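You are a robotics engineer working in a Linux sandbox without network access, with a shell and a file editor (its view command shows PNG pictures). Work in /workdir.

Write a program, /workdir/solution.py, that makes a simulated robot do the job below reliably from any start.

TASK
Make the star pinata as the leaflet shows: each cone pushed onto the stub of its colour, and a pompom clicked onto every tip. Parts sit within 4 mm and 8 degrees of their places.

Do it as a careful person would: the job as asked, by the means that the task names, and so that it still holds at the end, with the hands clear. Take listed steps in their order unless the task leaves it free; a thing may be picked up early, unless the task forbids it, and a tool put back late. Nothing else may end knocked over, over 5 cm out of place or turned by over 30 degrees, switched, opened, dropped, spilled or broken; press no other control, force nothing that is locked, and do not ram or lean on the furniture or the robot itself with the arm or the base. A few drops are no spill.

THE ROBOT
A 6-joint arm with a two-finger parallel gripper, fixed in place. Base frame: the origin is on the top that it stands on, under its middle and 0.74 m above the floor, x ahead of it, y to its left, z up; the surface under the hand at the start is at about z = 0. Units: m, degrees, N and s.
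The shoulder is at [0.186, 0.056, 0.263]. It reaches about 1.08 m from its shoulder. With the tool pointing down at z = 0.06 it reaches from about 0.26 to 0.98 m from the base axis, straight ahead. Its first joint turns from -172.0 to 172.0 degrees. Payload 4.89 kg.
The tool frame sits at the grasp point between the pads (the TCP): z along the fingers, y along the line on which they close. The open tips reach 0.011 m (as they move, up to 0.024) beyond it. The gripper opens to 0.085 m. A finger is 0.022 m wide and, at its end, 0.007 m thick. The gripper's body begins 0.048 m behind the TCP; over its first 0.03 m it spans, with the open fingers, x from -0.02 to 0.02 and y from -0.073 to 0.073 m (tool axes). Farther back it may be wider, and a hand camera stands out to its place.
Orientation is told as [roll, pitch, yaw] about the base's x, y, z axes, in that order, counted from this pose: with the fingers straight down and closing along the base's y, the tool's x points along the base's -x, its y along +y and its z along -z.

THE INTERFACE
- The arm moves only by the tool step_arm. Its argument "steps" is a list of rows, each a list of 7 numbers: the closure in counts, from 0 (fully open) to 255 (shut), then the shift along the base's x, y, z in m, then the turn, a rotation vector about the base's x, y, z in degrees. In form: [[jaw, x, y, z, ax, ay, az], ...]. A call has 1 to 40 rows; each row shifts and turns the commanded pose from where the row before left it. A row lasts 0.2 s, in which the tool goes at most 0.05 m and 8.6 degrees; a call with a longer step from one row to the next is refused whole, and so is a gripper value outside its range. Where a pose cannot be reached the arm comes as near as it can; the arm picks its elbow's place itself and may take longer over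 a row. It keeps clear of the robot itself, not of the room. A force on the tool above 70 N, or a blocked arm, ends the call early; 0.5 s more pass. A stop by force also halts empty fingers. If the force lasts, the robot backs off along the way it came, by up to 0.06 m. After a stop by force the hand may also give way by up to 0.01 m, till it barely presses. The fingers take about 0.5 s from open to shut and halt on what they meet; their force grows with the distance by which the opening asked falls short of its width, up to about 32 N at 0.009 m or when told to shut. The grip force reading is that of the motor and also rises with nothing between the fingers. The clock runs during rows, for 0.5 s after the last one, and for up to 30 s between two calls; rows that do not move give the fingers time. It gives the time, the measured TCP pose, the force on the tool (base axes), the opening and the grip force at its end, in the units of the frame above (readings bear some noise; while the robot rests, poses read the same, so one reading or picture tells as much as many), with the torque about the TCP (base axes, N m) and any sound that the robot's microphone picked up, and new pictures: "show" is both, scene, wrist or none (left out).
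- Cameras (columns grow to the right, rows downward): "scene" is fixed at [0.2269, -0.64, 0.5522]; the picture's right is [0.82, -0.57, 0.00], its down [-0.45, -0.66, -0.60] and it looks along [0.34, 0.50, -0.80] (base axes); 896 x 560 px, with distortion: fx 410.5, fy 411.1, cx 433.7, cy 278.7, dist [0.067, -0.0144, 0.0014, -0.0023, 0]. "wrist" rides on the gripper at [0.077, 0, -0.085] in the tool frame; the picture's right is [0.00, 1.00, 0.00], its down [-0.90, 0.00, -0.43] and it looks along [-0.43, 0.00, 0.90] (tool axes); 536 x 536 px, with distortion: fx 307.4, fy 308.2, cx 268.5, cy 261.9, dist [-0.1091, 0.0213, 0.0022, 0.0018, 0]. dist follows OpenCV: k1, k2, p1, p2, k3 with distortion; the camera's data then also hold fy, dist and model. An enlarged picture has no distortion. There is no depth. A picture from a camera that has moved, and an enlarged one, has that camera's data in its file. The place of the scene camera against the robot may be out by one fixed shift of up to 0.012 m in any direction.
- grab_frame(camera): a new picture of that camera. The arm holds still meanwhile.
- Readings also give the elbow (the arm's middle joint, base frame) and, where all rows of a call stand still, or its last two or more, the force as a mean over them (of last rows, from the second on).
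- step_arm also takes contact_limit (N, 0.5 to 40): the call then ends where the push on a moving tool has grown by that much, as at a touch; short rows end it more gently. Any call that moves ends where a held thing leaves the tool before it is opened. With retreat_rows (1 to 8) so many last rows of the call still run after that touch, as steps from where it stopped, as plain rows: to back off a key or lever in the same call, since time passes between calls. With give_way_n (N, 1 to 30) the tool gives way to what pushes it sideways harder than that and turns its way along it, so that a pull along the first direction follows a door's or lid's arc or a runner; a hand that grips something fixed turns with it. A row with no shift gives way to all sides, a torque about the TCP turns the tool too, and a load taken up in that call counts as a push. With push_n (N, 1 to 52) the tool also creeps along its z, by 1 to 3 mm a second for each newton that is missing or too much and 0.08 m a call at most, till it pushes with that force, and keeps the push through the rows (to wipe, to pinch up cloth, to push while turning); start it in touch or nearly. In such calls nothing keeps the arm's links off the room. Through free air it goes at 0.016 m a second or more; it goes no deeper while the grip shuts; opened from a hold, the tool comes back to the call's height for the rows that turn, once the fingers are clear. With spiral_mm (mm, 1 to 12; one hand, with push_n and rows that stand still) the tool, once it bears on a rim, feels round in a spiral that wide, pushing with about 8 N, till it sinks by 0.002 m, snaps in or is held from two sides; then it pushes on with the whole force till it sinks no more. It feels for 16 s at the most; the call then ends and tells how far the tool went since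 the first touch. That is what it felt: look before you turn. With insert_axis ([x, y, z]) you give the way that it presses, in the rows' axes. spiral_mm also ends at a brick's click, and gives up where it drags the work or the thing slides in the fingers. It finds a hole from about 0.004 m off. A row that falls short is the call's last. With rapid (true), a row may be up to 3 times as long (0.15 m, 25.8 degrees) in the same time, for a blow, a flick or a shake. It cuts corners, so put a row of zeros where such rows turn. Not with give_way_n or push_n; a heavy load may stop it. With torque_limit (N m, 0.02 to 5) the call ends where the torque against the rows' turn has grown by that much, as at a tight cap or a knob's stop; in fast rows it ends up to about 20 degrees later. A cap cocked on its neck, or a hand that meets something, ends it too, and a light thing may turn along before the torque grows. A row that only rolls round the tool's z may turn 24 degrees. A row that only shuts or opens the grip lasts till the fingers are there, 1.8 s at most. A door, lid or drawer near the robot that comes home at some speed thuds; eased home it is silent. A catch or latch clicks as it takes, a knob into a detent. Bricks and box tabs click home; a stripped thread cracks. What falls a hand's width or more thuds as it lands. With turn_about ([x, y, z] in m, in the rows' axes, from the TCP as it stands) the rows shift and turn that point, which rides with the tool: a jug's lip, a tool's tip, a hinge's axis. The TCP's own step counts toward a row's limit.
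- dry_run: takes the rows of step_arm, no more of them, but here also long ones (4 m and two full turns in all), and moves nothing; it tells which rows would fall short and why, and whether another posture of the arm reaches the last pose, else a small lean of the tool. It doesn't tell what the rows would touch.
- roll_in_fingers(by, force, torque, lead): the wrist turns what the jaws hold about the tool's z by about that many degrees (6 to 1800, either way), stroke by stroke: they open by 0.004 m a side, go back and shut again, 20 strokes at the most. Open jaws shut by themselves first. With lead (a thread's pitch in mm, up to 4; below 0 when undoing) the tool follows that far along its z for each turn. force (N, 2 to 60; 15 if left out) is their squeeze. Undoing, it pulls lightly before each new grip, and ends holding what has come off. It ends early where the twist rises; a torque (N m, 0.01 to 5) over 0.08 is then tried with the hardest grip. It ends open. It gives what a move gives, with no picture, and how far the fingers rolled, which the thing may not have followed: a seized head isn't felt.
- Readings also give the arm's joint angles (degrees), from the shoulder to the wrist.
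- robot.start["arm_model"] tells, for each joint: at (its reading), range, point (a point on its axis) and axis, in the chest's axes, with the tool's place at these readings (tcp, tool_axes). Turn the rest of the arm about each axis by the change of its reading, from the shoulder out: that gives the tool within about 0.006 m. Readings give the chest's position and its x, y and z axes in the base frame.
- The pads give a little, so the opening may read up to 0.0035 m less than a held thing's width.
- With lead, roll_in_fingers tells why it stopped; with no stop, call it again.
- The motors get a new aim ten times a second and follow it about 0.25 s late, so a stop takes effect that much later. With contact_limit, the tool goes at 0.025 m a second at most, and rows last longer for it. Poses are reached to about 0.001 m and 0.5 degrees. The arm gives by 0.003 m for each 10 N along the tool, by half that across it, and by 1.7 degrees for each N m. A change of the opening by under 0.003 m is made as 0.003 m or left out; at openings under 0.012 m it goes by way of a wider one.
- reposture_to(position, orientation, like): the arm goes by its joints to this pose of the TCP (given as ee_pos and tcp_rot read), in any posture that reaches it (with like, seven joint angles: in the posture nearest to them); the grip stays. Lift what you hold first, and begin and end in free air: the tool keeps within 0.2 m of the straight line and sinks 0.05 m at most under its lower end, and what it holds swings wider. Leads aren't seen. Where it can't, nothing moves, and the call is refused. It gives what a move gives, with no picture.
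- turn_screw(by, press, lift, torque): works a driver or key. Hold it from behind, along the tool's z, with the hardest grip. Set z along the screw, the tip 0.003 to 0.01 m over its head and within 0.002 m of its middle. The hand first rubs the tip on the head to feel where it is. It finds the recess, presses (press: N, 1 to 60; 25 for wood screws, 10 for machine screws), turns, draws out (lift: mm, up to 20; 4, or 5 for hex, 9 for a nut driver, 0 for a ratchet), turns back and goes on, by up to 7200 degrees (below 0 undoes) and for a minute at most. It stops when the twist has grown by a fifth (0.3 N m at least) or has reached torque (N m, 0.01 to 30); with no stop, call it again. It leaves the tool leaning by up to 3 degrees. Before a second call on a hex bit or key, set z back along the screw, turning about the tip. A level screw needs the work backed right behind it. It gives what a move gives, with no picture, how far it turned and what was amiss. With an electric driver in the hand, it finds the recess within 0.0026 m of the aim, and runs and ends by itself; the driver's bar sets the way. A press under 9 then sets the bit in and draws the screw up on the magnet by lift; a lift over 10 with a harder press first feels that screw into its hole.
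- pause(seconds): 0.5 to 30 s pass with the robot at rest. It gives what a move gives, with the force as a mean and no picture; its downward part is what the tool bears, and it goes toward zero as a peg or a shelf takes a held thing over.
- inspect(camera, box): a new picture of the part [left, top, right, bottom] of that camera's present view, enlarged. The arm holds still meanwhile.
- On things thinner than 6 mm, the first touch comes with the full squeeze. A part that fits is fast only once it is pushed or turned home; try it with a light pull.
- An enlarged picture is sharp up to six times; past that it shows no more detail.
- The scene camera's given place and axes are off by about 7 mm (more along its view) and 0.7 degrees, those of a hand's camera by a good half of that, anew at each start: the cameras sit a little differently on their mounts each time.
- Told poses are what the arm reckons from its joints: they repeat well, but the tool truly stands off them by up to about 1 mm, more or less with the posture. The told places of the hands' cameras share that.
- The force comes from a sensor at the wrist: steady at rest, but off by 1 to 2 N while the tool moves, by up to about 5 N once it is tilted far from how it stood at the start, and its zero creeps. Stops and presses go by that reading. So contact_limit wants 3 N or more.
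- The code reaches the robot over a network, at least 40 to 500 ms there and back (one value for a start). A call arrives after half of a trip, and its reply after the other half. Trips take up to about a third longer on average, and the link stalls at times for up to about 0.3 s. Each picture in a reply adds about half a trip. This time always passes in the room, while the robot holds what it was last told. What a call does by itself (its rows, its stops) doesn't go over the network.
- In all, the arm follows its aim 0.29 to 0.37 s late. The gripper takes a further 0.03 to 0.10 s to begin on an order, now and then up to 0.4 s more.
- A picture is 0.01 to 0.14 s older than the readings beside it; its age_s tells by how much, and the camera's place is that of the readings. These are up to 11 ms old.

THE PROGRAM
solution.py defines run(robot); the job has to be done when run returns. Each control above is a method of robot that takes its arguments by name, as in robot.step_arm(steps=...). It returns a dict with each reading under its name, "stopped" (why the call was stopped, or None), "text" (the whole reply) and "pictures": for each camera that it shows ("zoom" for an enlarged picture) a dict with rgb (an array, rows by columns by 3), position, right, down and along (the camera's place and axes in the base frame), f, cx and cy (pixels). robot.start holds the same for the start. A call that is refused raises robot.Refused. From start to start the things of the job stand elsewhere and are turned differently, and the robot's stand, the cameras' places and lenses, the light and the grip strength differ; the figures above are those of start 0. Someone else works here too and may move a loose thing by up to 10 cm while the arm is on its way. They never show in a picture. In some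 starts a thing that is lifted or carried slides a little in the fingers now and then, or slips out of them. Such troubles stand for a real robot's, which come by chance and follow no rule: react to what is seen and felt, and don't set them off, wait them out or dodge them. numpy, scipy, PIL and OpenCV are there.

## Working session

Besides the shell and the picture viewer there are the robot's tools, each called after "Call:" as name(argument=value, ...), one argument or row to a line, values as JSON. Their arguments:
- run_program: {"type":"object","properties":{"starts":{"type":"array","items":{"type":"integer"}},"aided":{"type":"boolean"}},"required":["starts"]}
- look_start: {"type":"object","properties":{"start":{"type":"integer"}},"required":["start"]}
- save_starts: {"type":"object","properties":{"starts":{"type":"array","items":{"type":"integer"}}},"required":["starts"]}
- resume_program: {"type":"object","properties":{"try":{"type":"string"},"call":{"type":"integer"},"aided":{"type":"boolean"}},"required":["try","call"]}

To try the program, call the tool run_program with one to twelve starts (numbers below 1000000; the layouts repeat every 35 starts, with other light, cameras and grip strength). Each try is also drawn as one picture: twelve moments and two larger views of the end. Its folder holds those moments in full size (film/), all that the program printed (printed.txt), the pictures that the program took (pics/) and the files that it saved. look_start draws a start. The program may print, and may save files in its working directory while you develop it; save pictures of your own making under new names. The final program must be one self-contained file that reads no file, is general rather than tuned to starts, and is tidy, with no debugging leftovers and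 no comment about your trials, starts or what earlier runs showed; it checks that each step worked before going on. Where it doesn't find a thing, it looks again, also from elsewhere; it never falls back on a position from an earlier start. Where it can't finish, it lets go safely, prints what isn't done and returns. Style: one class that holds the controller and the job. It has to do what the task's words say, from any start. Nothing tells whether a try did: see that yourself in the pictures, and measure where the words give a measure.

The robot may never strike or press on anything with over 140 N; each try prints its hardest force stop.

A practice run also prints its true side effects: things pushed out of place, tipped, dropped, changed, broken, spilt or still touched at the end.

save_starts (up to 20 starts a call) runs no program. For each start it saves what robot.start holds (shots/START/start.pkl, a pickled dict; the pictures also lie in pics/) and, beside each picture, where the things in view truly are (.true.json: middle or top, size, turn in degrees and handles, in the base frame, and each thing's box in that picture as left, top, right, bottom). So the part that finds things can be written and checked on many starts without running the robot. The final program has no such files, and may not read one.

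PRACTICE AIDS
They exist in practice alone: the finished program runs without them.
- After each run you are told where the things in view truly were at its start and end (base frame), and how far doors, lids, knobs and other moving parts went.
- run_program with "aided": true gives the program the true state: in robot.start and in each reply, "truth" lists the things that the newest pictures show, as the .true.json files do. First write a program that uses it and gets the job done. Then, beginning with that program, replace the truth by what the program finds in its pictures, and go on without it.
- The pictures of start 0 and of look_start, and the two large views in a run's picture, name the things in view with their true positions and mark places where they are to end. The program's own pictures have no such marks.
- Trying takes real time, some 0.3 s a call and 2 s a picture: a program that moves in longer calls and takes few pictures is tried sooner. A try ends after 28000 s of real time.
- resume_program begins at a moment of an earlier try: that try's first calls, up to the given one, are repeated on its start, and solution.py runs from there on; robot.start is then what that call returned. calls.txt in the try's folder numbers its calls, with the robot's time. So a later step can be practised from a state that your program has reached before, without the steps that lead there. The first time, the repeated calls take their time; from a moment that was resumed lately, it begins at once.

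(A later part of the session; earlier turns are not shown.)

```bash
cd /workdir; cat src/b_vision.py
```

```text
def lathe(profile):
    """A solid of revolution about z, as rings of points. The solid fills the room between successive rings."""
    heights, radii = np.array(profile, float).T
    along = np.concatenate([[0.0], np.cumsum(np.hypot(np.diff(heights), np.diff(radii)))])
    stations = np.union1d(along, np.arange(0, along[-1], 0.012))
    return np.array([np.interp(s, along, radii) * direction(np.arange(0, 360, 7.5)) + np.interp(s, along, heights) * UP
                     for s in stations])


def leaflet_shape():
    """The board and its stand, from the middle of the board's lower edge."""
    top = LEAFLET_HEIGHT * direction(90, LEAFLET_LEAN)
    board = [[(x, 0, 0) + t * top for t in np.linspace(0, 1, 12)] for x in np.linspace(-1, 1, 12) * LEAFLET_WIDTH / 2]
    stand = [[(x, 0.01, 0), (x, LEAFLET_DEPTH, 0), 0.85 * top + (x, 0, 0)] for x in (-0.17, 0.17)]
    return np.array(board), np.array(stand)


CONE_PROFILE = [(0.0, 0.0203), (0.022, 0.0205), (0.0226, 0.0197), (0.089, 0.0045)]
SHAPES = {
    "cone": lathe(CONE_PROFILE + [(0.0891, 0.0033), (0.098, 0.0033), (CONE_LENGTH, 0.0025)]),
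    "pompom": lathe([(0.0, 0.0115), (0.003, 0.0122), (0.016, 0.0125), (0.022, 0.0095), (0.027, 0.005)]),
    "rosette": np.array([[r * direction(b) + h * UP for r, h in ((0.0166, 0), (0.0265, 0), (0.0265, ROSETTE_HEIGHT),
                                                                 (0.0166, ROSETTE_HEIGHT))]
                         for b in np.linspace(0, 360, 49)]),
    "sphere": lathe([(-BALL_RADIUS * np.cos(a), BALL_RADIUS * np.sin(a)) for a in np.linspace(0.3, 2.8, 8)]),
    "foot": lathe([(-BALL_HEIGHT, 0.05), (0.005 - BALL_HEIGHT, 0.05), (-0.05, 0.028)]),
    **{name: lathe([(COLLAR_TOP - 0.003, COLLAR_RADIUS), (COLLAR_TOP, COLLAR_RADIUS), (COLLAR_TOP + 1e-4, STUB_RADIUS),
                    (end - STUB_CHAMFER, STUB_RADIUS), (end, STUB_RADIUS - STUB_CHAMFER)])
       for name, end in (("side stub", SIDE_STUB_END), ("top stub", TOP_STUB_END))},
    **dict(zip(("board", "stand"), leaflet_shape())),
    "plate": PLATE_HALF * np.array([[(-1, -1, z), (1, -1, z), (1, 1, z), (-1, 1, z)] for z in (-1, 1)]),
}


def piece(shape, colour, origin, axes):
    """A placed solid. Without a colour it only hides what lies behind it."""
    return Record(rings=SHAPES[shape], colour=colour, origin=np.asarray(origin, float), axes=axes)


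def project(view, points):
    """Pixels of points; those behind the camera fall far outside the picture."""
    local = (points - view.eye) @ view.axes
    return view.centre + view.f * local[..., :2] / np.maximum(local[..., 2:], 1e-3)


def rays(view, pixels):
    flat = (np.asarray(pixels, float) - view.centre) / view.f
    return np.concatenate([flat, np.ones(flat.shape[:-1] + (1,))], -1) @ view.axes.T


def sample(image, pixels, outside=0):
    """The values of an image at pixels."""
    x, y = np.moveaxis(np.rint(np.clip(pixels, -1, 1e4)).astype(int), -1, 0)
    inside = (x >= 0) & (y >= 0) & (x < image.shape[1]) & (y < image.shape[0])
    return np.where(inside, image[y * inside, x * inside], outside)


def silhouette(view, solid):
    mask = np.zeros(view.rgb.shape[:2], np.uint8)
    points = solid.origin + solid.rings @ solid.axes.T
    ahead = (((points - view.eye) @ view.axes[:, 2]) > 0.005).all(1)
    rings = np.rint(16 * np.clip(project(view, points), -2e4, 2e4)).astype(np.int32)
    for k in np.flatnonzero(ahead[1:] & ahead[:-1]):
        cv2.fillConvexPoly(mask, cv2.convexHull(np.vstack(rings[k:k + 2])), 1, shift=4)
    return mask


def table_colour(rgb, blind, former):
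    """The colour of the table in a picture, or the former one if the picture shows little of it."""
    pixels = rgb[::4, ::4][~blind[::4, ::4]].astype(float)
    ratio = pixels / former
    alike = (ratio.min(1) > 0.82 * ratio.max(1)) & (pixels[:, 1] > 35)
    return np.median(pixels[alike], 0) if alike.mean() > 0.2 else former


def colour_masks(smooth, table):
    """Which pixels may show each colour, and their hues."""
    hue, saturation, value = cv2.split(cv2.cvtColor(smooth / table.astype(np.float32), cv2.COLOR_RGB2HSV))
    hue = (hue + 125) % 360 - 125
    masks = {colour: np.any([(hue >= h0) & (hue <= h1) & (saturation >= s0) & (saturation <= s1)
                             & (value >= v0) & (value <= v1) for (h0, h1), (s0, s1), (v0, v1) in ranges], 0)
             for colour, ranges in COLOURS.items()}
    return masks, hue


def hidden_by_hand(view, opening, margin):
    """Which pixels the fingers or the palm may cover."""
    size = view.rgb.shape[0]
    grid = (np.mgrid[0:size:4, 0:size:4].T + 1.5).astype(float)
    eye, d = view.tool[1].T @ (view.eye - view.tool[0]), rays(view, grid) @ view.tool[1]
    tip, fall = finger_reach(opening) + margin, np.maximum(-d[..., 0], 1e-6)
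    enter, leave = (eye[0] - 0.011 - margin) / fall, (eye[0] + 0.011 + margin) / fall
    last = np.minimum(leave, (tip - eye[2]) / np.maximum(d[..., 2], 1e-6))
    pads = (enter < last) & (np.abs(eye[1] + last * d[..., 1]) > opening / 2 - margin)
    palm = eye[2] + d[..., 2] * (eye[0] - 0.021) / fall < -0.04 + margin
    return cv2.resize((pads | palm).astype(np.uint8), (size, size), interpolation=cv2.INTER_NEAREST) > 0


def grow(mask, pixels):
    size = 2 * int(max(1, round(pixels))) + 1
    return cv2.dilate(mask.astype(np.uint8), np.ones((size, size), np.uint8)) > 0


def distance_to(view, solid):
    return np.linalg.norm(solid.origin + solid.axes @ solid.rings.mean((0, 1)) - view.eye)


def match_outlines(view, pieces, reach):
    """Seeks the outline of each coloured piece in the picture, at most reach (m) from where it should be.

    Yields the piece's index, points on it, their outward normals in the picture, how many pixels farther out
    the picture shows them (NaN if it does not) and the size of a pixel."""
    masks = [silhouette(view, solid) for solid in pieces]
    covered = view.blind.copy()
    for index in np.argsort([distance_to(view, solid) for solid in pieces]):
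        solid, mask = pieces[index], masks[index]
        if solid.colour and mask.any():
            pixel = distance_to(view, solid) / view.f
            border = np.vstack(cv2.findContours(mask, cv2.RETR_LIST, cv2.CHAIN_APPROX_NONE)[0])[:, 0]
            border = border[::max(1, len(border) // 200)]
            soft = cv2.GaussianBlur(mask.astype(np.float32), (0, 0), 2.0)
            normals = -unit(np.stack([sample(soft, border + step) - sample(soft, border - step)
                                      for step in np.eye(2)], -1))
            alike = sum((other for k, other in enumerate(masks) if k != index and pieces[k].colour == solid.colour),
                        covered.astype(np.uint8))
            depth = max(2.0, 0.0015 / pixel)
            seen = np.all([sample(alike, border + t * normals, 1) == 0 for t in (-depth, 0, depth)], 0)
            border, normals = border[seen], normals[seen]
            if len(border) > 3:
                span = max(reach / pixel, 1.5)
                step = max(0.5, span / 24)
                window, edge = int(max(2.0, 0.003 / pixel, span / 2) / step), int(max(1.0, 1.25 / step))
                t = np.arange(-int(span / step) - window, int(span / step) + window + 1) * step
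                line = (border[:, None] + t[:, None] * normals[:, None]).astype(np.float32)
                total = np.cumsum(sample(view.masks[solid.colour], line), 1)
                tone = cv2.remap(view.tone, line, None, cv2.INTER_LINEAR, borderMode=cv2.BORDER_REPLICATE)
                k = np.arange(window, len(t) - window)
                gate = (2 * total[:, k] - total[:, k - window] - total[:, k + window]) / window
                contrast = np.linalg.norm(tone[:, k + edge] - tone[:, k - edge], axis=-1)
                best = np.argmax(gate * contrast * (1 - 0.3 * np.abs(t[k]) / span), 1)
                found = (gate[np.arange(len(best)), best] > 0.3) & (best > 0) & (best < len(k) - 1)
                local = solid.rings.reshape(-1, 3)
                nearest = cKDTree(project(view, solid.origin + local @ solid.axes.T)).query(border)[1]
                yield index, local[nearest], normals, np.where(found, t[k][best], np.nan), pixel
        covered |= mask > 0


def fit_outlines(scenes, start, spread, reaches):
    """Moves a model until its outlines lie on those in the pictures.

    scenes(x) lists (view, pieces) for the parameters x, which may stray from start by about spread.
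    Returns the parameters and the share of the outlines that agree with the pictures."""
    start, spread = np.array(start, float), np.array(spread, float)
    x, share = start.copy(), 0.0
    for reach in reaches:
        matches = [(k, *match) for k, (view, pieces) in enumerate(scenes(x))
                   for match in match_outlines(view, pieces, reach)]
        if sum(len(match[2]) for match in matches) < 12:
            return x, 0.0

        def outward(state):
            placed, parts = scenes(state), []
            for k, index, local, normals, _, pixel in matches:
                view, solid = placed[k][0], placed[k][1][index]
                parts.append((project(view, solid.origin + local @ solid.axes.T) * normals).sum(1) * pixel)
            return np.concatenate(parts)

        gaps = np.concatenate([match[4] * match[5] for match in matches])
        pixels = np.concatenate([np.full(len(match[4]), match[5]) for match in matches])
        found, gaps = ~np.isnan(gaps), np.nan_to_num(gaps)
        now = outward(x)
        slope = np.column_stack([(outward(x + 0.01 * s) - now) / 0.01 for s in np.diag(spread)])
        noise, step = np.maximum(np.maximum(pixels, 0.0003), reach / 4), np.zeros(len(x))
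        for _ in range(8):
            weight = found / (noise ** 2 + (gaps - slope @ step) ** 2) / 8
            step = np.linalg.solve((slope.T * weight) @ slope + np.eye(len(x)),
                                   (slope.T * weight) @ gaps - (x - start) / spread)
        x = x + step * spread
        share = np.mean(found & (np.abs(gaps - slope @ step) < np.maximum(0.0009, 1.3 * pixels)))
    return x, float(share)


def likeness(view, solid, hidden):
    """How well a piece explains the picture: its colour within the outline less that just outside it,
    the share of the table just outside it, and the share of the piece that is in sight."""
    mask = silhouette(view, solid)
    band = int(max(3, 0.005 * view.f / distance_to(view, solid)))
    x, y, w, h = cv2.boundingRect(mask)
    if min(x, y) < 1 or x + w >= mask.shape[1] or y + h >= mask.shape[0] or not w:
        return 0.0, 0.0, 0.0
    window = np.s_[max(0, y - band):y + h + band, max(0, x - band):x + w + band]
    body, shown = mask[window] > 0, ~hidden[window]
    inside, around = body & shown, grow(body, band) & ~body & shown
    if not inside.any() or not around.any():
        return 0.0, 0.0, 0.0
    colour = view.masks[solid.colour][window]
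    return (colour[inside].sum() / (inside.sum() + colour[around].sum()), view.masks["table"][window][around].mean(),
            inside.sum() / body.sum())


def part_piece(part, colour=True):
    return piece(part.kind, colour and part.colour, part.base, frame_along(part.axis, SLANT))


def resting(kind, colour, spot, posture, bearing=0.0):
    """A part on the table with its middle above a spot. posture is 'upright', 'lying' or 'upturned'."""
    length, radius, dip = RESTING[kind]
    axis = {"upright": UP, "upturned": -UP, "lying": direction(bearing, -dip)}[posture]
    height = {"upright": 0.0, "upturned": length, "lying": radius * np.cos(np.radians(dip))}[posture]
    base = np.array([spot[0], spot[1], height]) - 0.35 * length * axis * (1, 1, 0)
    return Record(kind=kind, colour=colour, base=base, axis=axis, spot=np.array(spot[:2]), posture=posture,
                  bearing=bearing)


def refit(views, part, others, reaches):
    """A part on the table, moved to where the pictures show it, and how well it agrees with them."""
    def moved(x):
        return resting(part.kind, part.colour, x[:2], part.posture, x[2])

    x, share = fit_outlines(lambda x: [(view, [part_piece(moved(x))] + others) for view in views],
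                            [*part.spot, part.bearing], [0.02, 0.02, 30.0], reaches)
    return moved(x), share


def explain_blob(view, kind, colour, middle, hidden, postures):
    """The pose on the table in which a part best explains a blob round a pixel, and its likeness."""
    tried = []
    for posture in postures:
        for bearing in np.arange(0, 360, 20) if posture == "lying" else [0.0]:
            aim, part = middle, None
            for _ in range(2):
                ray = rays(view, aim)
                part = resting(kind, colour, view.eye - ray * (view.eye[2] - 0.015) / min(ray[2], -0.1), posture, bearing)
                moments = cv2.moments(silhouette(view, part_piece(part)), True)
                if moments["m00"]:
                    aim = aim + middle - np.array([moments["m10"], moments["m01"]]) / moments["m00"]
            tried.append((likeness(view, part_piece(part), hidden)[0], part))
    return max(tried, key=lambda entry: entry[0])


def find_parts(view, kinds, others):
    """The parts of the given (kind, colour) that stand or lie on the table in a picture."""
    hidden = view.blind.copy()
    for solid in others:
        hidden |= grow(silhouette(view, solid), 2)
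    found = []
    for kind, colour in kinds:
        mask = (view.masks[colour] & ~hidden).astype(np.uint8)
        mask = cv2.morphologyEx(mask, cv2.MORPH_CLOSE, np.ones((3, 3), np.uint8))
        count, labels, stats, middles = cv2.connectedComponentsWithStats(mask)
        for label in range(1, count):
            ray = rays(view, middles[label])
            depth = view.eye[2] / max(-ray[2], 1e-3)
            area = stats[label, cv2.CC_STAT_AREA] * (depth / view.f) ** 2 / np.linalg.norm(ray)
            spot = view.eye + depth * ray
            if not 0.3 < area / BLOB_AREA[kind] < 2.6 or depth > 1.0 or np.linalg.norm(spot - SHOULDER) > 1.25:
                continue
            x, y, w, h = stats[label, :4]
            if min(x, y) < 2 or max(x + w, y + h) > len(mask) - 2:
                continue
            low, high = MIDDLE_HUE.get(colour, (-125, 235))
            if not low < np.median(view.hue[labels == label]) < high:
                continue
            best = None
            for posture in ("upright", "lying") if kind == "cone" else ("upright",):
                score, part = explain_blob(view, kind, colour, middles[label], hidden, [posture])
                if score > 0.3 and (best is None or best.score < 0.75):
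                    part, share = refit([view], part, others, (0.01, 0.005, 0.003))
                    score, table, shown = likeness(view, part_piece(part), hidden)
                    part.score = (score + share) / 2 - 0.05 * (posture != "upright")
                    if table > 0.3 and shown > 0.55 and part.score > (best.score if best else 0.6):
                        best = part
                if best and best.score >= 0.75:
                    break
            found += [best] if best else []
    return found


def star_part(ball, kind, colour, sagging=True):
    """Where a part sits on the ball. The side cones sag a little on their stubs."""
    if colour == "pink":
        axis = UP
        base = (COLLAR_TOP + (kind != "rosette") * ROSETTE_HEIGHT) * UP
    else:
        axis = direction(ball.bearing + STUB_BEARING[colour], STUB_RISE - sagging * CONE_SAG)
        base = (COLLAR_TOP + sagging * 0.0015) * direction(ball.bearing + STUB_BEARING[colour], STUB_RISE)
    return Record(kind=kind, colour={"rosette": "yellow", "pompom": "white"}.get(kind, colour), stub=colour,
                  base=ball.centre + base + (kind == "pompom") * PIN_FOOT * axis, axis=axis)


def stub_piece(ball, colour):
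    axis = star_part(ball, "cone", colour, sagging=False).axis
    return piece("top stub" if colour == "pink" else "side stub", colour, ball.centre, frame_along(axis, SLANT))


def ball_pieces(ball, fitted):
    """The ball with the parts that are on it."""
    return ([piece(shape, None, ball.centre, np.eye(3)) for shape in ("sphere", "foot")]
            + [stub_piece(ball, colour) for colour in STUBS if ("cone", colour) not in fitted]
            + [part_piece(star_part(ball, *entry)) for entry in sorted(fitted)])


def plain(pieces):
    """The same pieces as things that only hide others."""
    return [Record(rings=solid.rings, colour=None, origin=solid.origin, axes=solid.axes) for solid in pieces]


def ball_at(x):
    return Record(centre=np.array([x[0], x[1], BALL_HEIGHT]), bearing=x[2])


def refit_ball(views, ball, fitted, others, reaches):
    x, share = fit_outlines(lambda x: [(view, ball_pieces(ball_at(x), fitted) + others) for view in views],
                            [*ball.centre[:2], ball.bearing], [0.02, 0.02, 15.0], reaches)
    return ball_at(x), share


def find_ball(view, fitted, others):
    """The ball, if a picture shows at least four of its stubs or of the cones on them."""
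    spots = np.mgrid[-0.5:0.5:0.01, -0.5:0.5:0.01].reshape(2, -1).T
    sight = view.axes[:, 2] / max(-view.axes[2, 2], 0.5)
    spots += (view.eye + (view.eye[2] - BALL_HEIGHT) * sight)[:2]
    centres = np.column_stack([spots, np.full(len(spots), BALL_HEIGHT)])
    blur = 0.006 * view.f / max(view.eye[2] - BALL_HEIGHT, 0.15)
    soft = {colour: cv2.GaussianBlur((view.masks[colour] & ~view.blind).astype(np.float32), (0, 0), blur)
            for colour in STUBS}
    bearings = np.arange(0, 360, 10)
    around = project(view, centres + 0.069 * direction(bearings, STUB_RISE)[:, None])
    score = sample(soft["pink"], project(view, centres + 0.077 * UP)) + sum(
        np.roll(sample(soft[colour], around), -offset // 10, 0) for colour, offset in STUB_BEARING.items())
    k, spot = np.unravel_index(np.argmax(score), score.shape)
    if score[k, spot] < 2.8:
        return None
    ball, share = refit_ball([view], ball_at([*spots[spot], bearings[k]]), fitted, others, (0.012, 0.006, 0.003, 0.003))
    ball.share, ball.score = share, score[k, spot]
    return ball if share > 0.4 else None


def leaflet_pieces(leaflet):
    axes = turn("z", leaflet.bearing)
    return [piece("board", "paper", leaflet.foot, axes), piece("stand", None, leaflet.foot, axes)]


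def find_leaflet(views, others):
    """The leaflet: the place where most pictures show paper on its board and none just beside it."""
    cell, shares = 0.02, (0.1, 0.35, 0.6, 0.85, 1.15)
    grid = np.stack(np.meshgrid(*[np.arange(-1.3, 1.3, cell)] * 2, [0.0]), -1)[:, :, 0]
    slope = LEAFLET_HEIGHT * direction(90, LEAFLET_LEAN)
    votes = np.zeros((len(shares), len(views), *grid.shape[:2]), np.float32)
    for k, view in enumerate(views):
        hidden = view.blind | np.any([silhouette(view, solid) for solid in others], 0)
        paper = cv2.morphologyEx((view.masks["white"] & ~hidden).astype(np.uint8), cv2.MORPH_CLOSE, np.ones((13, 13)))
        view.masks["paper"] = cv2.morphologyEx(paper, cv2.MORPH_OPEN, np.ones((5, 5))) > 0
        vote = np.where(hidden, 0, 2.0 * view.masks["paper"] - 1)
        votes[:, k] = [sample(vote, project(view, grid + share * slope[2] * UP)) for share in shares]
    evidence = votes.sum(1) / np.sqrt(np.maximum(np.abs(votes).sum(1), 1))
    best = (0.0, None)
    for bearing in np.arange(0, 360, 6):
        total = 0
        for level, share in zip(evidence, shares):
            kernel = np.zeros((41, 41), np.float32)
            for across in np.linspace(-0.26, 0.26, 14):
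                x, y, _ = np.rint(turn("z", bearing) @ (share * slope + (across, 0, 0)) / cell).astype(int)
                kernel[20 + y, 20 + x] += 1.0 if share < 1 and abs(across) < LEAFLET_WIDTH / 2 else -0.5
            total = total + cv2.filter2D(level, -1, kernel, borderType=cv2.BORDER_CONSTANT)
        if total.max() > best[0]:
            best = (total.max(), [*grid.reshape(-1, 3)[total.argmax(), :2], bearing])
    if best[0] < 30:
        return None

    def placed(x):
        return Record(foot=np.array([x[0], x[1], 0.0]), bearing=x[2])

    x, share = fit_outlines(lambda x: [(view, leaflet_pieces(placed(x))[:1] + others) for view in views],
                            best[1], [0.05, 0.05, 15.0], (0.04, 0.02, 0.012, 0.012))
    found = placed(x)
    found.share, found.score = share, best[0]
    return found
```

```bash
cd /workdir; cat src/c_motion.py; cat tmp/dev.py
```

```text
    # ------------------------------------------------------------------ the room

    def stub_axis(self, colour, ball=None):
        ball = ball or self.ball
        local = UP if colour == "pink" else direction(STUB_BEARING[colour], STUB_RISE)
        return ball.axes @ local

    def seat(self, colour):
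        """Where the base of a cone belongs, and its axis."""
        axis = self.stub_axis(colour)
        return self.ball.centre + (COLLAR_TOP + (ROSETTE_HEIGHT if colour == "pink" else 0)) * axis, axis

    def obstacles(self, without=()):
        """Spheres (x, y, z, radius) that cover the kit, leaving out the named things."""
        found = [np.array([[0.0, 0.0, -1.0, 0.0]])]
        if self.ball is not None and "ball" not in without:
            centre = self.ball.centre
            foot = centre + 0.038 * direction(np.arange(0, 360, 30)) - (BALL_HEIGHT - 0.006) * UP
            found += [[[*centre, 0.06], [*(centre - 0.07 * UP), 0.036]], np.column_stack([foot, np.full(12, 0.016)])]
            for colour in (*STUB_BEARING, "pink"):
                if colour + " stub" not in without:
                    end = TOP_STUB_END if colour == "pink" else SIDE_STUB_END
                    found.append([[*(centre + (end - 0.012) * self.stub_axis(colour)), 0.019]])
        for name, part in self.parts.items():
            if name not in without and part.state in ("loose", "fitted"):
                found.append(part_spheres(part.kind, part.base, part.axis))
        return np.vstack(found)

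    def leaflet_distance(self, points):
        """Distance to the wedge that holds the leaflet and its stand."""
        if self.leaflet is None:
            return np.full(points.shape[:-1], 1.0)
        x, y, z = np.moveaxis((points - self.leaflet.foot) @ turn("z", self.leaflet.bearing), -1, 0)
        c, s = np.cos(np.radians(LEAFLET_LEAN)), np.sin(np.radians(LEAFLET_LEAN))
        faces = [np.abs(x) - LEAFLET_WIDTH / 2, z * c - y * s, y * c + z * s - LEAFLET_HEIGHT]
        return np.maximum(np.maximum.reduce(faces + [y - LEAFLET_DEPTH]),
                          np.linalg.norm(np.maximum(faces, 0), axis=0) - 1e3 * (np.max(faces, 0) < 0)) - 0.008

    def clearance(self, q, opening, load=None, without=(), obstacles=None):
        """The least gap between the robot and the room for joint angles (n, 6); NaN counts as a clash.

        The fingers and what they hold work close to the table and are not measured against it
        unless they come within a millimetre."""
        q = np.atleast_2d(q)
        gaps = np.full(len(q), -1.0)
        obstacles = self.obstacles(without) if obstacles is None else obstacles
        hand = hand_spheres(opening)
        fingers = np.flatnonzero(hand[:, 2] > -0.042)
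        carried = np.zeros((0, 4)) if load is None else load
        hand = np.vstack([hand, carried])
        valid = np.flatnonzero(~np.isnan(q).any(1))
        for chunk in np.array_split(valid, len(valid) // 200 + 1):
            if not len(chunk):
                continue
            side, elbow, wrist, link, tcp, axes = arm_frames(q[chunk])
            bend = wrist + WRIST_SIDE * side
            arm = [(SHOULDER + 0.14 * side, 0.08), (elbow + 0.13 * side, 0.075), (elbow + 0.02 * side, 0.07)]
            arm += [(SHOULDER + 0.138 * side + t * (elbow - SHOULDER), 0.062) for t in (0.2, 0.4, 0.6, 0.8)]
            arm += [(elbow + 0.007 * side + t * (wrist - elbow), 0.05) for t in np.linspace(0.2, 0.9, 7)]
            outer = len(arm) - 3
            arm += [(wrist + t * side, 0.049) for t in (-0.018, 0.02, 0.06)]
            arm += [(bend + t * link, 0.048) for t in (-0.022, 0.01, 0.05)]
            arm += [(tcp - t * axes[..., 2], 0.047) for t in (0.264, 0.235, 0.2, 0.17)]
            points = np.concatenate([np.stack([p for p, _ in arm], 1),
                                     tcp[:, None] + hand[:, :3] @ axes.transpose(0, 2, 1)], 1)
            radii = np.concatenate([[r for _, r in arm], hand[:, 3]])
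            squares = ((points ** 2).sum(-1)[..., None] + (obstacles[:, :3] ** 2).sum(-1)
                       - 2 * points @ obstacles[:, :3].T)
            gap = (np.sqrt(np.maximum(squares, 0)) - obstacles[:, 3]).min(-1)
            gap = np.minimum(gap, self.leaflet_distance(points)) - radii
            height = points[..., 2] - radii
            low = len(arm) + fingers
            height[:, low] = np.where(height[:, low] > 0.0005, 1.0, height[:, low] - 0.0005)
            height[:, len(radii) - len(carried):] = 1.0
            gap = np.minimum(gap, height)
            far = points[:, outer:]
            column = np.maximum(np.linalg.norm(far[..., :2] - SHOULDER[:2], axis=-1) - 0.075, far[..., 2] - 0.345)
            own = np.minimum(np.minimum(box_distance(far - PLATE_MIDDLE, PLATE_HALF), column),
                             np.linalg.norm(far[..., :2] - POLE, axis=-1) - 0.045)
            inner = np.linalg.norm(far[:, 3:, None] - points[:, None, :7], axis=-1) - radii[:7]
            own[:, 3:] = np.minimum(own[:, 3:], inner.min(-1))
            forearm = np.linalg.norm(points[:, len(arm):, None] - points[:, None, 7:14], axis=-1) - radii[7:14]
            own[:, len(arm) - outer:] = np.minimum(own[:, len(arm) - outer:], forearm.min(-1))
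            gap[:, outer:] = np.minimum(gap[:, outer:], own - radii[outer:] - 0.005)
            gaps[chunk] = gap.min(1)
        return gaps

    # ------------------------------------------------------------------ moving

    @property
    def tcp(self):
        return np.array(self.reading["ee_pos"], float)

    @property
    def axes(self):
        return Rotation.from_euler("xyz", self.reading["tcp_rot"], degrees=True).as_matrix() @ TOOL_DOWN

    @property
    def joints(self):
        return np.delete(np.array(self.reading["joint angles"], float), 2)

    def load(self):
        """Spheres in the tool frame that cover what the fingers hold."""
        return None if self.held is None else part_spheres(self.held.kind, self.held.base, self.held.axis)

    def send(self, rows, **options):
        """Runs rows of (shift, turn). Returns whether all of them ran to their end."""
        jaw = int(np.clip(round(255 * (1 - self.opening / FULL_OPENING)), 0, 255))
        for first in range(0, len(rows), 40):
            batch = np.array(rows[first:first + 40], float)
            self.reading = self.robot.step_arm(steps=[[jaw, *row] for row in batch.tolist()], **options)
            self.sounds += str(self.reading.get("heard", ""))
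            for row in batch:
                self.aim = (self.aim[0] + row[:3], Rotation.from_rotvec(row[3:], degrees=True).as_matrix() @ self.aim[1])
            if self.reading["stopped"] or "now the measured one" in self.reading["text"]:
                self.aim = (self.tcp, self.axes)
                self.trace("cut short:", self.reading["text"])
                return False
        return True

    @staticmethod
    def rows_through(poses, pace, swing):
        """Rows that lead through tool poses, at most pace (m) and swing (degrees) a row."""
        rows = []
        for (p0, r0), (p1, r1) in zip(poses, poses[1:]):
            shift, twist = p1 - p0, turn_between(r0, r1)
            count = int(max(1, np.ceil(np.linalg.norm(shift) / pace), np.ceil(np.linalg.norm(twist) / swing)))
            rows += [np.concatenate([shift, twist]) / count] * count
        return rows

    def glide(self, tcp, axes=None, pace=0.015, **options):
        """Moves the tool along a straight line."""
        goal = (np.asarray(tcp, float), self.aim[1] if axes is None else axes)
        return self.send(self.rows_through([self.aim, goal], pace, 6.0), **options)

    def set_fingers(self, opening):
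        self.opening = opening
        return self.send([np.zeros(6)])

    @staticmethod
    def between(q0, q1, spacing=1.5):
        weights = np.array([1.0, 1.0, 0.8, 0.5, 0.5, 0.2])
        count = int(np.ceil(np.linalg.norm((q1 - q0) * weights) / spacing))
        return np.linspace(q0, q1, max(count, 1) + 1)

    def find_path(self, start, goal, opening, load, margin=0.025):
        """Joint waypoints that keep the margin from the room, but for what the two ends lack of it."""
        obstacles = self.obstacles()
        ends = np.array([start, goal])
        end_gaps = self.clearance(ends, opening, load, obstacles=obstacles)
        end_places = arm_frames(ends)[4]

        def free(q0, q1):
            q = self.between(q0, q1)
            places = arm_frames(q)[4]
            away = np.linalg.norm(places[:, None] - end_places, axis=-1)
            needed = np.minimum(margin, (end_gaps - 0.003 + 0.15 * away).min(1))
            floor = np.minimum(0.07, (end_places[:, 2] - 0.003 + 0.1 * away).min(1))
            return bool((places[:, 2] >= floor).all()
                        and (self.clearance(q[::4], opening, load, obstacles=obstacles) >= needed[::4]).all()
                        and (self.clearance(q, opening, load, obstacles=obstacles) >= needed).all())

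        if free(start, goal):
            return [start, goal]
        trees = [[(start, None)], [(goal, None)]]
        for tree in trees:
            _, _, _, _, tcp, axes = arm_frames(tree[0][0])
            for rise in (0.05, 0.1, 0.16, 0.24):
                for back in (0.0, 0.06):
                    q = joint_angles(tcp + rise * UP - back * axes[:, 2], axes)
                    if not np.isnan(q).any() and free(tree[0][0], q):
                        tree.append((q, 0))
        pairs = sorted(((i, j) for i in range(len(trees[0])) for j in range(len(trees[1]))), key=sum)
        link = next(((i, j) for i, j in pairs if free(trees[0][i][0], trees[1][j][0])), None)
        low, high = np.maximum(ends.min(0) - 45, JOINT_MIN), np.minimum(ends.max(0) + 45, JOINT_MAX)
        for _ in range(1200):
            if link:
                break
            q = self.random.uniform(low, high)
            if not -80 < q[1] + q[2] - q[3] < 80 or self.clearance(q, opening, load, obstacles=obstacles)[0] < margin:
                continue
            joined = []
            for tree in trees:
                nearest = np.argsort([np.abs(node - q)[:5].sum() for node, _ in tree])[:3]
                parent = next((int(i) for i in nearest if free(tree[i][0], q)), None)
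                if parent is not None:
                    tree.append((q, parent))
                    joined.append(len(tree) - 1)
            link = joined if len(joined) == 2 else None
        if not link:
            return None
        halves = []
        for tree, index in zip(trees, link):
            halves.append([])
            while index is not None:
                halves[-1].append(tree[index][0])
                index = tree[index][1]
        path = halves[0][::-1] + halves[1]
        for _ in range(25):
            if len(path) < 3:
                break
            i, j = sorted(self.random.choice(len(path) - 1, 2, replace=False))
            a, b = (path[k] + self.random.random() * (path[k + 1] - path[k]) for k in (i, j))
            if free(a, b):
                path = path[:i + 1] + [a, b] + path[j + 1:]
        kept = [0]
        while kept[-1] < len(path) - 1:
            kept.append(next((j for j in range(len(path) - 1, kept[-1] + 1, -1) if free(path[kept[-1]], path[j])),
                             kept[-1] + 1))
        return [path[k] for k in kept]

    def travel(self, tcp, axes):
        """Takes the tool to a pose round all known obstacles. Returns whether it arrived."""
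        goal = joint_angles(np.asarray(tcp, float), axes)
        if np.isnan(goal).any():
            return False
        opening, load = max(self.opening, self.reading["gripper_width"]), self.load()
        path = (self.find_path(self.joints, goal, opening, load)
                or self.find_path(self.joints, goal, opening, load, margin=0.01))
        if path is None:
            return False
        poses = [self.aim]
        for q0, q1 in zip(path, path[1:]):
            q = self.between(q0, q1, spacing=0.25)
            _, _, _, _, places, frames = arm_frames(q)
            pace = np.interp(self.clearance(q[::4], opening, load), [0.01, 0.08], [0.014, 0.04])
            pace = np.repeat(pace, 4)[:len(q) - 1]
            swing = np.degrees(Rotation.from_matrix(frames[1:] @ frames[:-1].transpose(0, 2, 1)).magnitude())
            cost = np.maximum.reduce([np.linalg.norm(np.diff(places, axis=0), axis=1) / pace, swing / 7.0,
                                      np.abs(np.diff(q, axis=0)).max(1) / 8.0])
            total = np.concatenate([[0.0], np.cumsum(cost)])
            marks = np.linspace(0, total[-1], int(np.ceil(total[-1])) + 1)[1:]
            for t in np.interp(marks, total, np.linspace(0, 1, len(q))):
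                poses.append(tuple(arm_frames(q0 + t * (q1 - q0))[4:]))
        poses.append((np.asarray(tcp, float), axes))
        return self.send(self.rows_through(poses, 0.048, 8.4))

import pickle,glob,sys,time,numpy as np,cv2
np.set_printoptions(suppress=True,precision=4,linewidth=170)
L=pickle.load(open('/workdir/tmp/layouts.pkl','rb'))
def proj(p,X):
    A=np.c_[p['right'],p['down'],p['along']]; d=(np.array(X,float).reshape(-1,3)-p['position'])@A
    K=np.array([[p['f'],0,p['cx']],[0,p.get('fy',p['f']),p['cy']],[0,0,1]])
    u=cv2.projectPoints(d,np.zeros(3),np.zeros(3),K,np.array(p.get('dist',[0]*5),float))[0][:,0]
    u[(d[:,2]<0.01)|(np.abs(d[:,:2]).max(1)>1.2*d[:,2])]=-99; return u
def raw_view(p):
    rgb=p['rgb']; f=p['f']; c=np.array([p['cx'],p['cy']])
    if 'dist' in p:
        K=np.array([[p['f'],0,p['cx']],[0,p['fy'],p['cy']],[0,0,1]]); f=0.92*f; N=np.array([[f,0,c[0]],[0,f,c[1]],[0,0,1]])
        rgb=cv2.undistort(rgb,K,np.array(p['dist'],float),None,N)
    return Record(rgb=rgb,f=f,centre=c,eye=np.array(p['position']),axes=np.c_[p['right'],p['down'],p['along']])
def truth_pieces(T):
    out=[]
    for t in T:
        c=np.array(t['centre']); n=t['name'].split()
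        if n[-1]=='ball':
            c[2]=BALL_HEIGHT; A=turn('z',t['yaw']); out+=[piece('sphere',None,c,A),piece('foot','foot',c,A),piece('top stub','pink stub',c,A)]+[piece('side stub',k+' stub',c,A@frame_along(direction(b,STUB_RISE))) for k,b in STUB_BEARING.items()]
        elif len(n)>1: out.append(piece(n[1],n[0],c*[1,1,0],np.eye(3)))
    return out
def tool_of(r): return np.array(r['ee_pos']),Rotation.from_euler('xyz',r['tcp_rot'],degrees=True).as_matrix()@TOOL_DOWN
def balance(st): return TABLE_TINT*130
def full_view(p,r,bal=None,margin=None):
    v=raw_view(p); v.tool=tool_of(r)
    v.blind=hidden_by_hand(v,r['gripper_width'],margin or (0.006 if 'dist' in p else 0.0015))|(v.rgb.max(-1)==0)*('dist' in p)
    sm=cv2.GaussianBlur(v.rgb.astype('f4'),(0,0),.7); v.table=table_colour(v.rgb,v.blind,TABLE_TINT*130 if bal is None else bal); v.masks,v.hue=colour_masks(sm,v.table); v.tone=np.sqrt(sm); return v
def draw(v,pieces,k=1):
    im=cv2.resize(v.rgb[:,:,::-1],None,fx=k,fy=k,interpolation=cv2.INTER_CUBIC); w=Record(**vars(v)); w.rgb=im; w.f=v.f*k; w.centre=(v.centre+.5)*k-.5
    for s in pieces: cv2.drawContours(im,cv2.findContours(silhouette(w,s),cv2.RETR_LIST,cv2.CHAIN_APPROX_NONE)[0],-1,(255,255,0),1)
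    return im
```

```bash
cd /workdir; cat src/y_exp.py; echo ------; cat src/x_exp.py; echo -----; cat tmp/t.py; cat tmp/t_find.py
```

```text
SIGHT=15.5
def views_of(target,distance,bearings,tilts,rolls):
    b,t,r=[g.ravel() for g in np.meshgrid(bearings,tilts,rolls)]
    R=turn('z',b)@turn('y',t)@turn('z',r-b)@turn('y',SIGHT)@TOOL_DOWN
    eye=target+distance*direction(b,90-t)
    return eye-R@CAMERA_PLACE,R
def look(s,target,distance,bearings=(0,),tilts=(0,),rolls=np.arange(0,360,30),margin=0.04):
    p,R=views_of(np.asarray(target,float),distance,bearings,tilts,rolls); q=joint_angles(p,R); g=s.clearance(q,s.opening)
    cost=np.where(g>margin,np.abs(np.nan_to_num(q)-s.joints).sum(1),np.inf); i=np.argmin(cost)
    if not np.isfinite(cost[i]): print('no view',target); return False
    return s.travel(p[i],R[i]) and s.send([np.zeros(6)])
def run(robot):
    s=Pinata(robot); T=s.truth(); s.setup(T); s.parts={}
    ball=s.ball; s.ball=None; P=np.array([t['centre'] for t in T])
    spots=[SHOULDER*[1,1,0]+r*direction(b) for r,st in((0.35,50),(0.8,25)) for b in np.arange(-150,151,st)]
    spots.sort(key=lambda x:np.linalg.norm(x-P.mean(0)))
    for k,x in enumerate(spots[:6]):
        if look(s,x,0.62): s.shot(f'survey{k}')
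    if ball is None: return
    s.ball=ball; b0=bearing_of(ball.centre)
    if look(s,ball.centre,0.38): s.shot('over')
    for k,(d,b,t,r) in enumerate([(0.36,0,0,b0+75),(0.36,0,0,b0-75),(0.4,b0+180,30,b0),(0.4,b0-90,30,b0),(0.42,b0+90,25,b0)]):
        if look(s,ball.centre,d,[b,b+20,b-20],[t],[r,r+20,r-20]): s.shot(f'cal{k}',ball.centre,0.1)
------
import pickle
class Pinata:
    def __init__(self, robot):
        self.robot=robot; self.reading=robot.start; self.aim=(self.tcp,self.axes); self.opening=self.reading['gripper_width']
        self.parts={}; self.ball=None; self.leaflet=None; self.held=None; self.sounds=''; self.random=np.random.default_rng(0)
    def trace(self,*a): print('[%.0f]'%self.reading['time'],*[str(x).replace('\n',' | ')[:600] for x in a])
    def truth(self,show=()):
        T={}
        for c in('scene','wrist'):
            for t in self.robot.grab_frame(camera=c)['truth']: T[(t['name'],tuple(t['centre']))]=t
        for t in T.values():
            if any(s in t['name'] for s in show) and (t['centre'][2]>0.06 or t['tilt']): print('    ',t['name'],t['centre'],t['yaw'],t['tilt'],t['foot_top_z'])
        return list(T.values())
    def shot(self,name,X=None,half=0.1,cam='wrist'):
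        r=self.robot.grab_frame(camera=cam); p=r['pictures'][cam]
        if X is not None:
            d=np.asarray(X)-p['position']; z=d@p['along']; u=np.array([p['cx']+p['f']*(d@p['right'])/z,p['cy']+p['f']*(d@p['down'])/z]); h=half*p['f']/z
            r=self.robot.inspect(camera=cam,box=[int(max(0,u[0]-h)),int(max(0,u[1]-h)),int(u[0]+h),int(u[1]+h)]); p=r['pictures']['zoom']
        cv2.imwrite(name+'.png',p['rgb'][:,:,::-1]); pickle.dump((p,{k:v for k,v in self.reading.items() if k!='pictures'},r.get('truth')),open(name+'.pkl','wb'))
    def fine(self,p,R):
        for i in range(3):
            self.glide(self.aim[0]+p-self.tcp,R)
            if np.linalg.norm(p-self.tcp)<0.0004: break
    def take(self,name,al,op,shut):
        part=self.parts[name]; psi=np.arange(0,360,10.); R=turn('z',psi)@turn('y',al)@TOOL_DOWN
        p=part.base+[0,0,0.018]-0.011*R[...,2]
        g=np.minimum(*[self.clearance(joint_angles(p-k*R[...,2],R),op,without=[name]) for k in(0,0.06)]); i=np.argmax(g); p,R=p[i],R[i]
        self.opening=op; assert self.travel(p-0.06*R[:,2],R); self.glide(p,R); self.fine(p,R); self.set_fingers(shut)
        print('took',name,psi[i],g[i].round(3),(self.tcp-p).round(4),self.reading['gripper_width'],self.reading['grip_force'])
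        o=self.axes.T@(part.base-self.tcp); o[1]=0
        self.held=Record(kind=part.kind,base=o,axis=self.axes.T@UP); part.state='held'; self.glide(p+[0,0,0.06])
    def bring(self,base,axis,back):
        R=frame_along(axis,UP if abs(axis[2])<.9 else [-1,0,0])@frame_along(self.held.axis,[0,0,-1]).T; p=base-R@self.held.base
        assert self.travel(p+(back+0.03)*axis,R); self.glide(p+back*axis,R); self.fine(p+back*axis,R); return p,R
    def probe(self,d,n,tag):
        F0=np.array(self.robot.pause(seconds=0.5)['wrist_force']); p0=self.tcp; out=[]
        for i in range(n):
            self.glide(self.aim[0]+d); F=np.array(self.reading['wrist_force'])-F0; out.append('%.1f:%.1f/%.1f%s'%(1000*(self.tcp-p0)@unit(d),-F@unit(d),np.linalg.norm(np.cross(F,unit(d))),self.reading.get('heard','')))
        print(tag,' '.join(out))
    def setup(self,T):
        n=0
        for t in T:
            c=np.array(t['centre'])
            if 'ball' in t['name']: self.ball=Record(centre=np.array([c[0],c[1],BALL_HEIGHT]),axes=turn('z',t['yaw']))
            else:
                kind=t['name'].split()[1]; name=t['name'].split()[0] if kind=='cone' else kind
                if kind=='pompom': name='pompom %d'%n; n+=1
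                self.parts[name]=Record(kind=kind,base=np.array([c[0],c[1],t['foot_top_z'][0]]),axis=UP,state='loose')
-----
exec(open('tmp/dev.py').read()); exec(open('src/a_head.py').read()); exec(open('src/b_vision.py').read())
PL=[piece('plate',None,PLATE_MIDDLE,np.eye(3))]
for st in(22,17,30,8,15):
  V=[]; out=[]
  for fn in sorted(glob.glob(f'runs/016_start{st}/[so]*.pkl')):
    p,r,_=pickle.load(open(fn,'rb')); v=full_view(p,r); V.append(v); t0=time.time(); b=find_ball(v,set(),PL); t=L[st][0]
    out.append('%s %.1f %.2f/%.1f'%((1000*(b.centre-t['centre'])[:2]).round().astype(int),(b.bearing-t['yaw']+180)%360-180,b.share,b.score) if b else 'none')
  print(st,' | '.join(out),'%.2fs'%(time.time()-t0)); t0=time.time()
  O=PL+plain(ball_pieces(ball_at([*t['centre'][:2],t['yaw']]),set())); print('   ',find_leaflet(V,O),'%.1fs'%(time.time()-t0))
  print('      ',[(lambda l:l and (l.foot[:2].round(3).tolist(),round(float(l.bearing)),round(l.share,2),int(l.score)))(find_leaflet([v],O)) for v in V])
LF={}; ims=[]
for st in range(35):
    p=pickle.load(open(f'shots/{st}/start.pkl','rb'))['pictures']['scene']; v=raw_view(p); v.blind=v.rgb.max(-1)==0
    sm=cv2.GaussianBlur(v.rgb.astype('f4'),(0,0),.7); v.masks,v.hue=colour_masks(sm,table_colour(v.rgb,v.blind,TABLE_TINT*130)); v.tone=np.sqrt(sm); t=L[st][0]
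    O=PL+plain(ball_pieces(ball_at([*t['centre'][:2],t['yaw']]),set())); l=find_leaflet([v],O); LF[st]=l
    ims.append(cv2.resize(draw(v,leaflet_pieces(l) if l else [],1),(280,175),interpolation=cv2.INTER_AREA)); 
    if l: print(st,'%d(%.2f)'%(-1000*((t['centre']-l.foot)@turn('z',l.bearing))[1],l.share),end='; ')
pickle.dump(LF,open('tmp/leaflets.pkl','wb')); cv2.imwrite('tmp/a.png',np.vstack([np.hstack(ims[k:k+7]) for k in range(0,35,7)]))
exec(open('tmp/dev.py').read()); exec(open('src/a_head.py').read()); exec(open('src/b_vision.py').read())
K=[('cone',c) for c in(*STUB_BEARING,'pink')]+[('rosette','yellow'),('pompom','white')]
for st in(22,17,30,8,15):
  bal=balance(st); seen={}
  for fn in sorted(glob.glob(f'runs/016_start{st}/[so]*.pkl')):
    p,r,_=pickle.load(open(fn,'rb')); t0=time.time(); v=full_view(p,r,bal); B=[s for s in truth_pieces(L[st][:1])]
    for s in B: s.colour=None
    F=find_parts(v,K,B); out=[]
    for f in F:
        T=[(np.linalg.norm(f.spot-t['centre'][:2]),i) for i,t in enumerate(L[st]) if f.kind in t['name'] and (f.kind!='cone' or f.colour in t['name'])]; e,i=min(T)
        if e>0.015 or f.posture!='upright': out.append(f'FALSE {f.kind} {f.colour} {f.posture} {f.spot.round(2)} {f.score:.2f} e{e:.3f}')
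        else: seen.setdefault(i,[]).append(int(f.score*100))
    hid=v.blind|grow(sum(silhouette(v,s) for s in B)>0,3)
    miss=[t['name'] for i,t in enumerate(L[st]) if i and not sample(grow(hid,8),project(v,np.array(t['centre'])),1) and 35<project(v,np.array(t['centre'])).min() and project(v,np.array(t['centre'])).max()<501 and not any(np.linalg.norm(f.spot-t['centre'][:2])<.015 for f in F)]
    if out or miss: print(st,fn[-11:-4],'%.1fs'%(time.time()-t0),out,miss)
  print(st,' '.join(L[st][i]['name'][:3]+':%d/%d'%(min(seen.get(i,[0])),len(seen.get(i,[]))) for i in range(1,16)))
```

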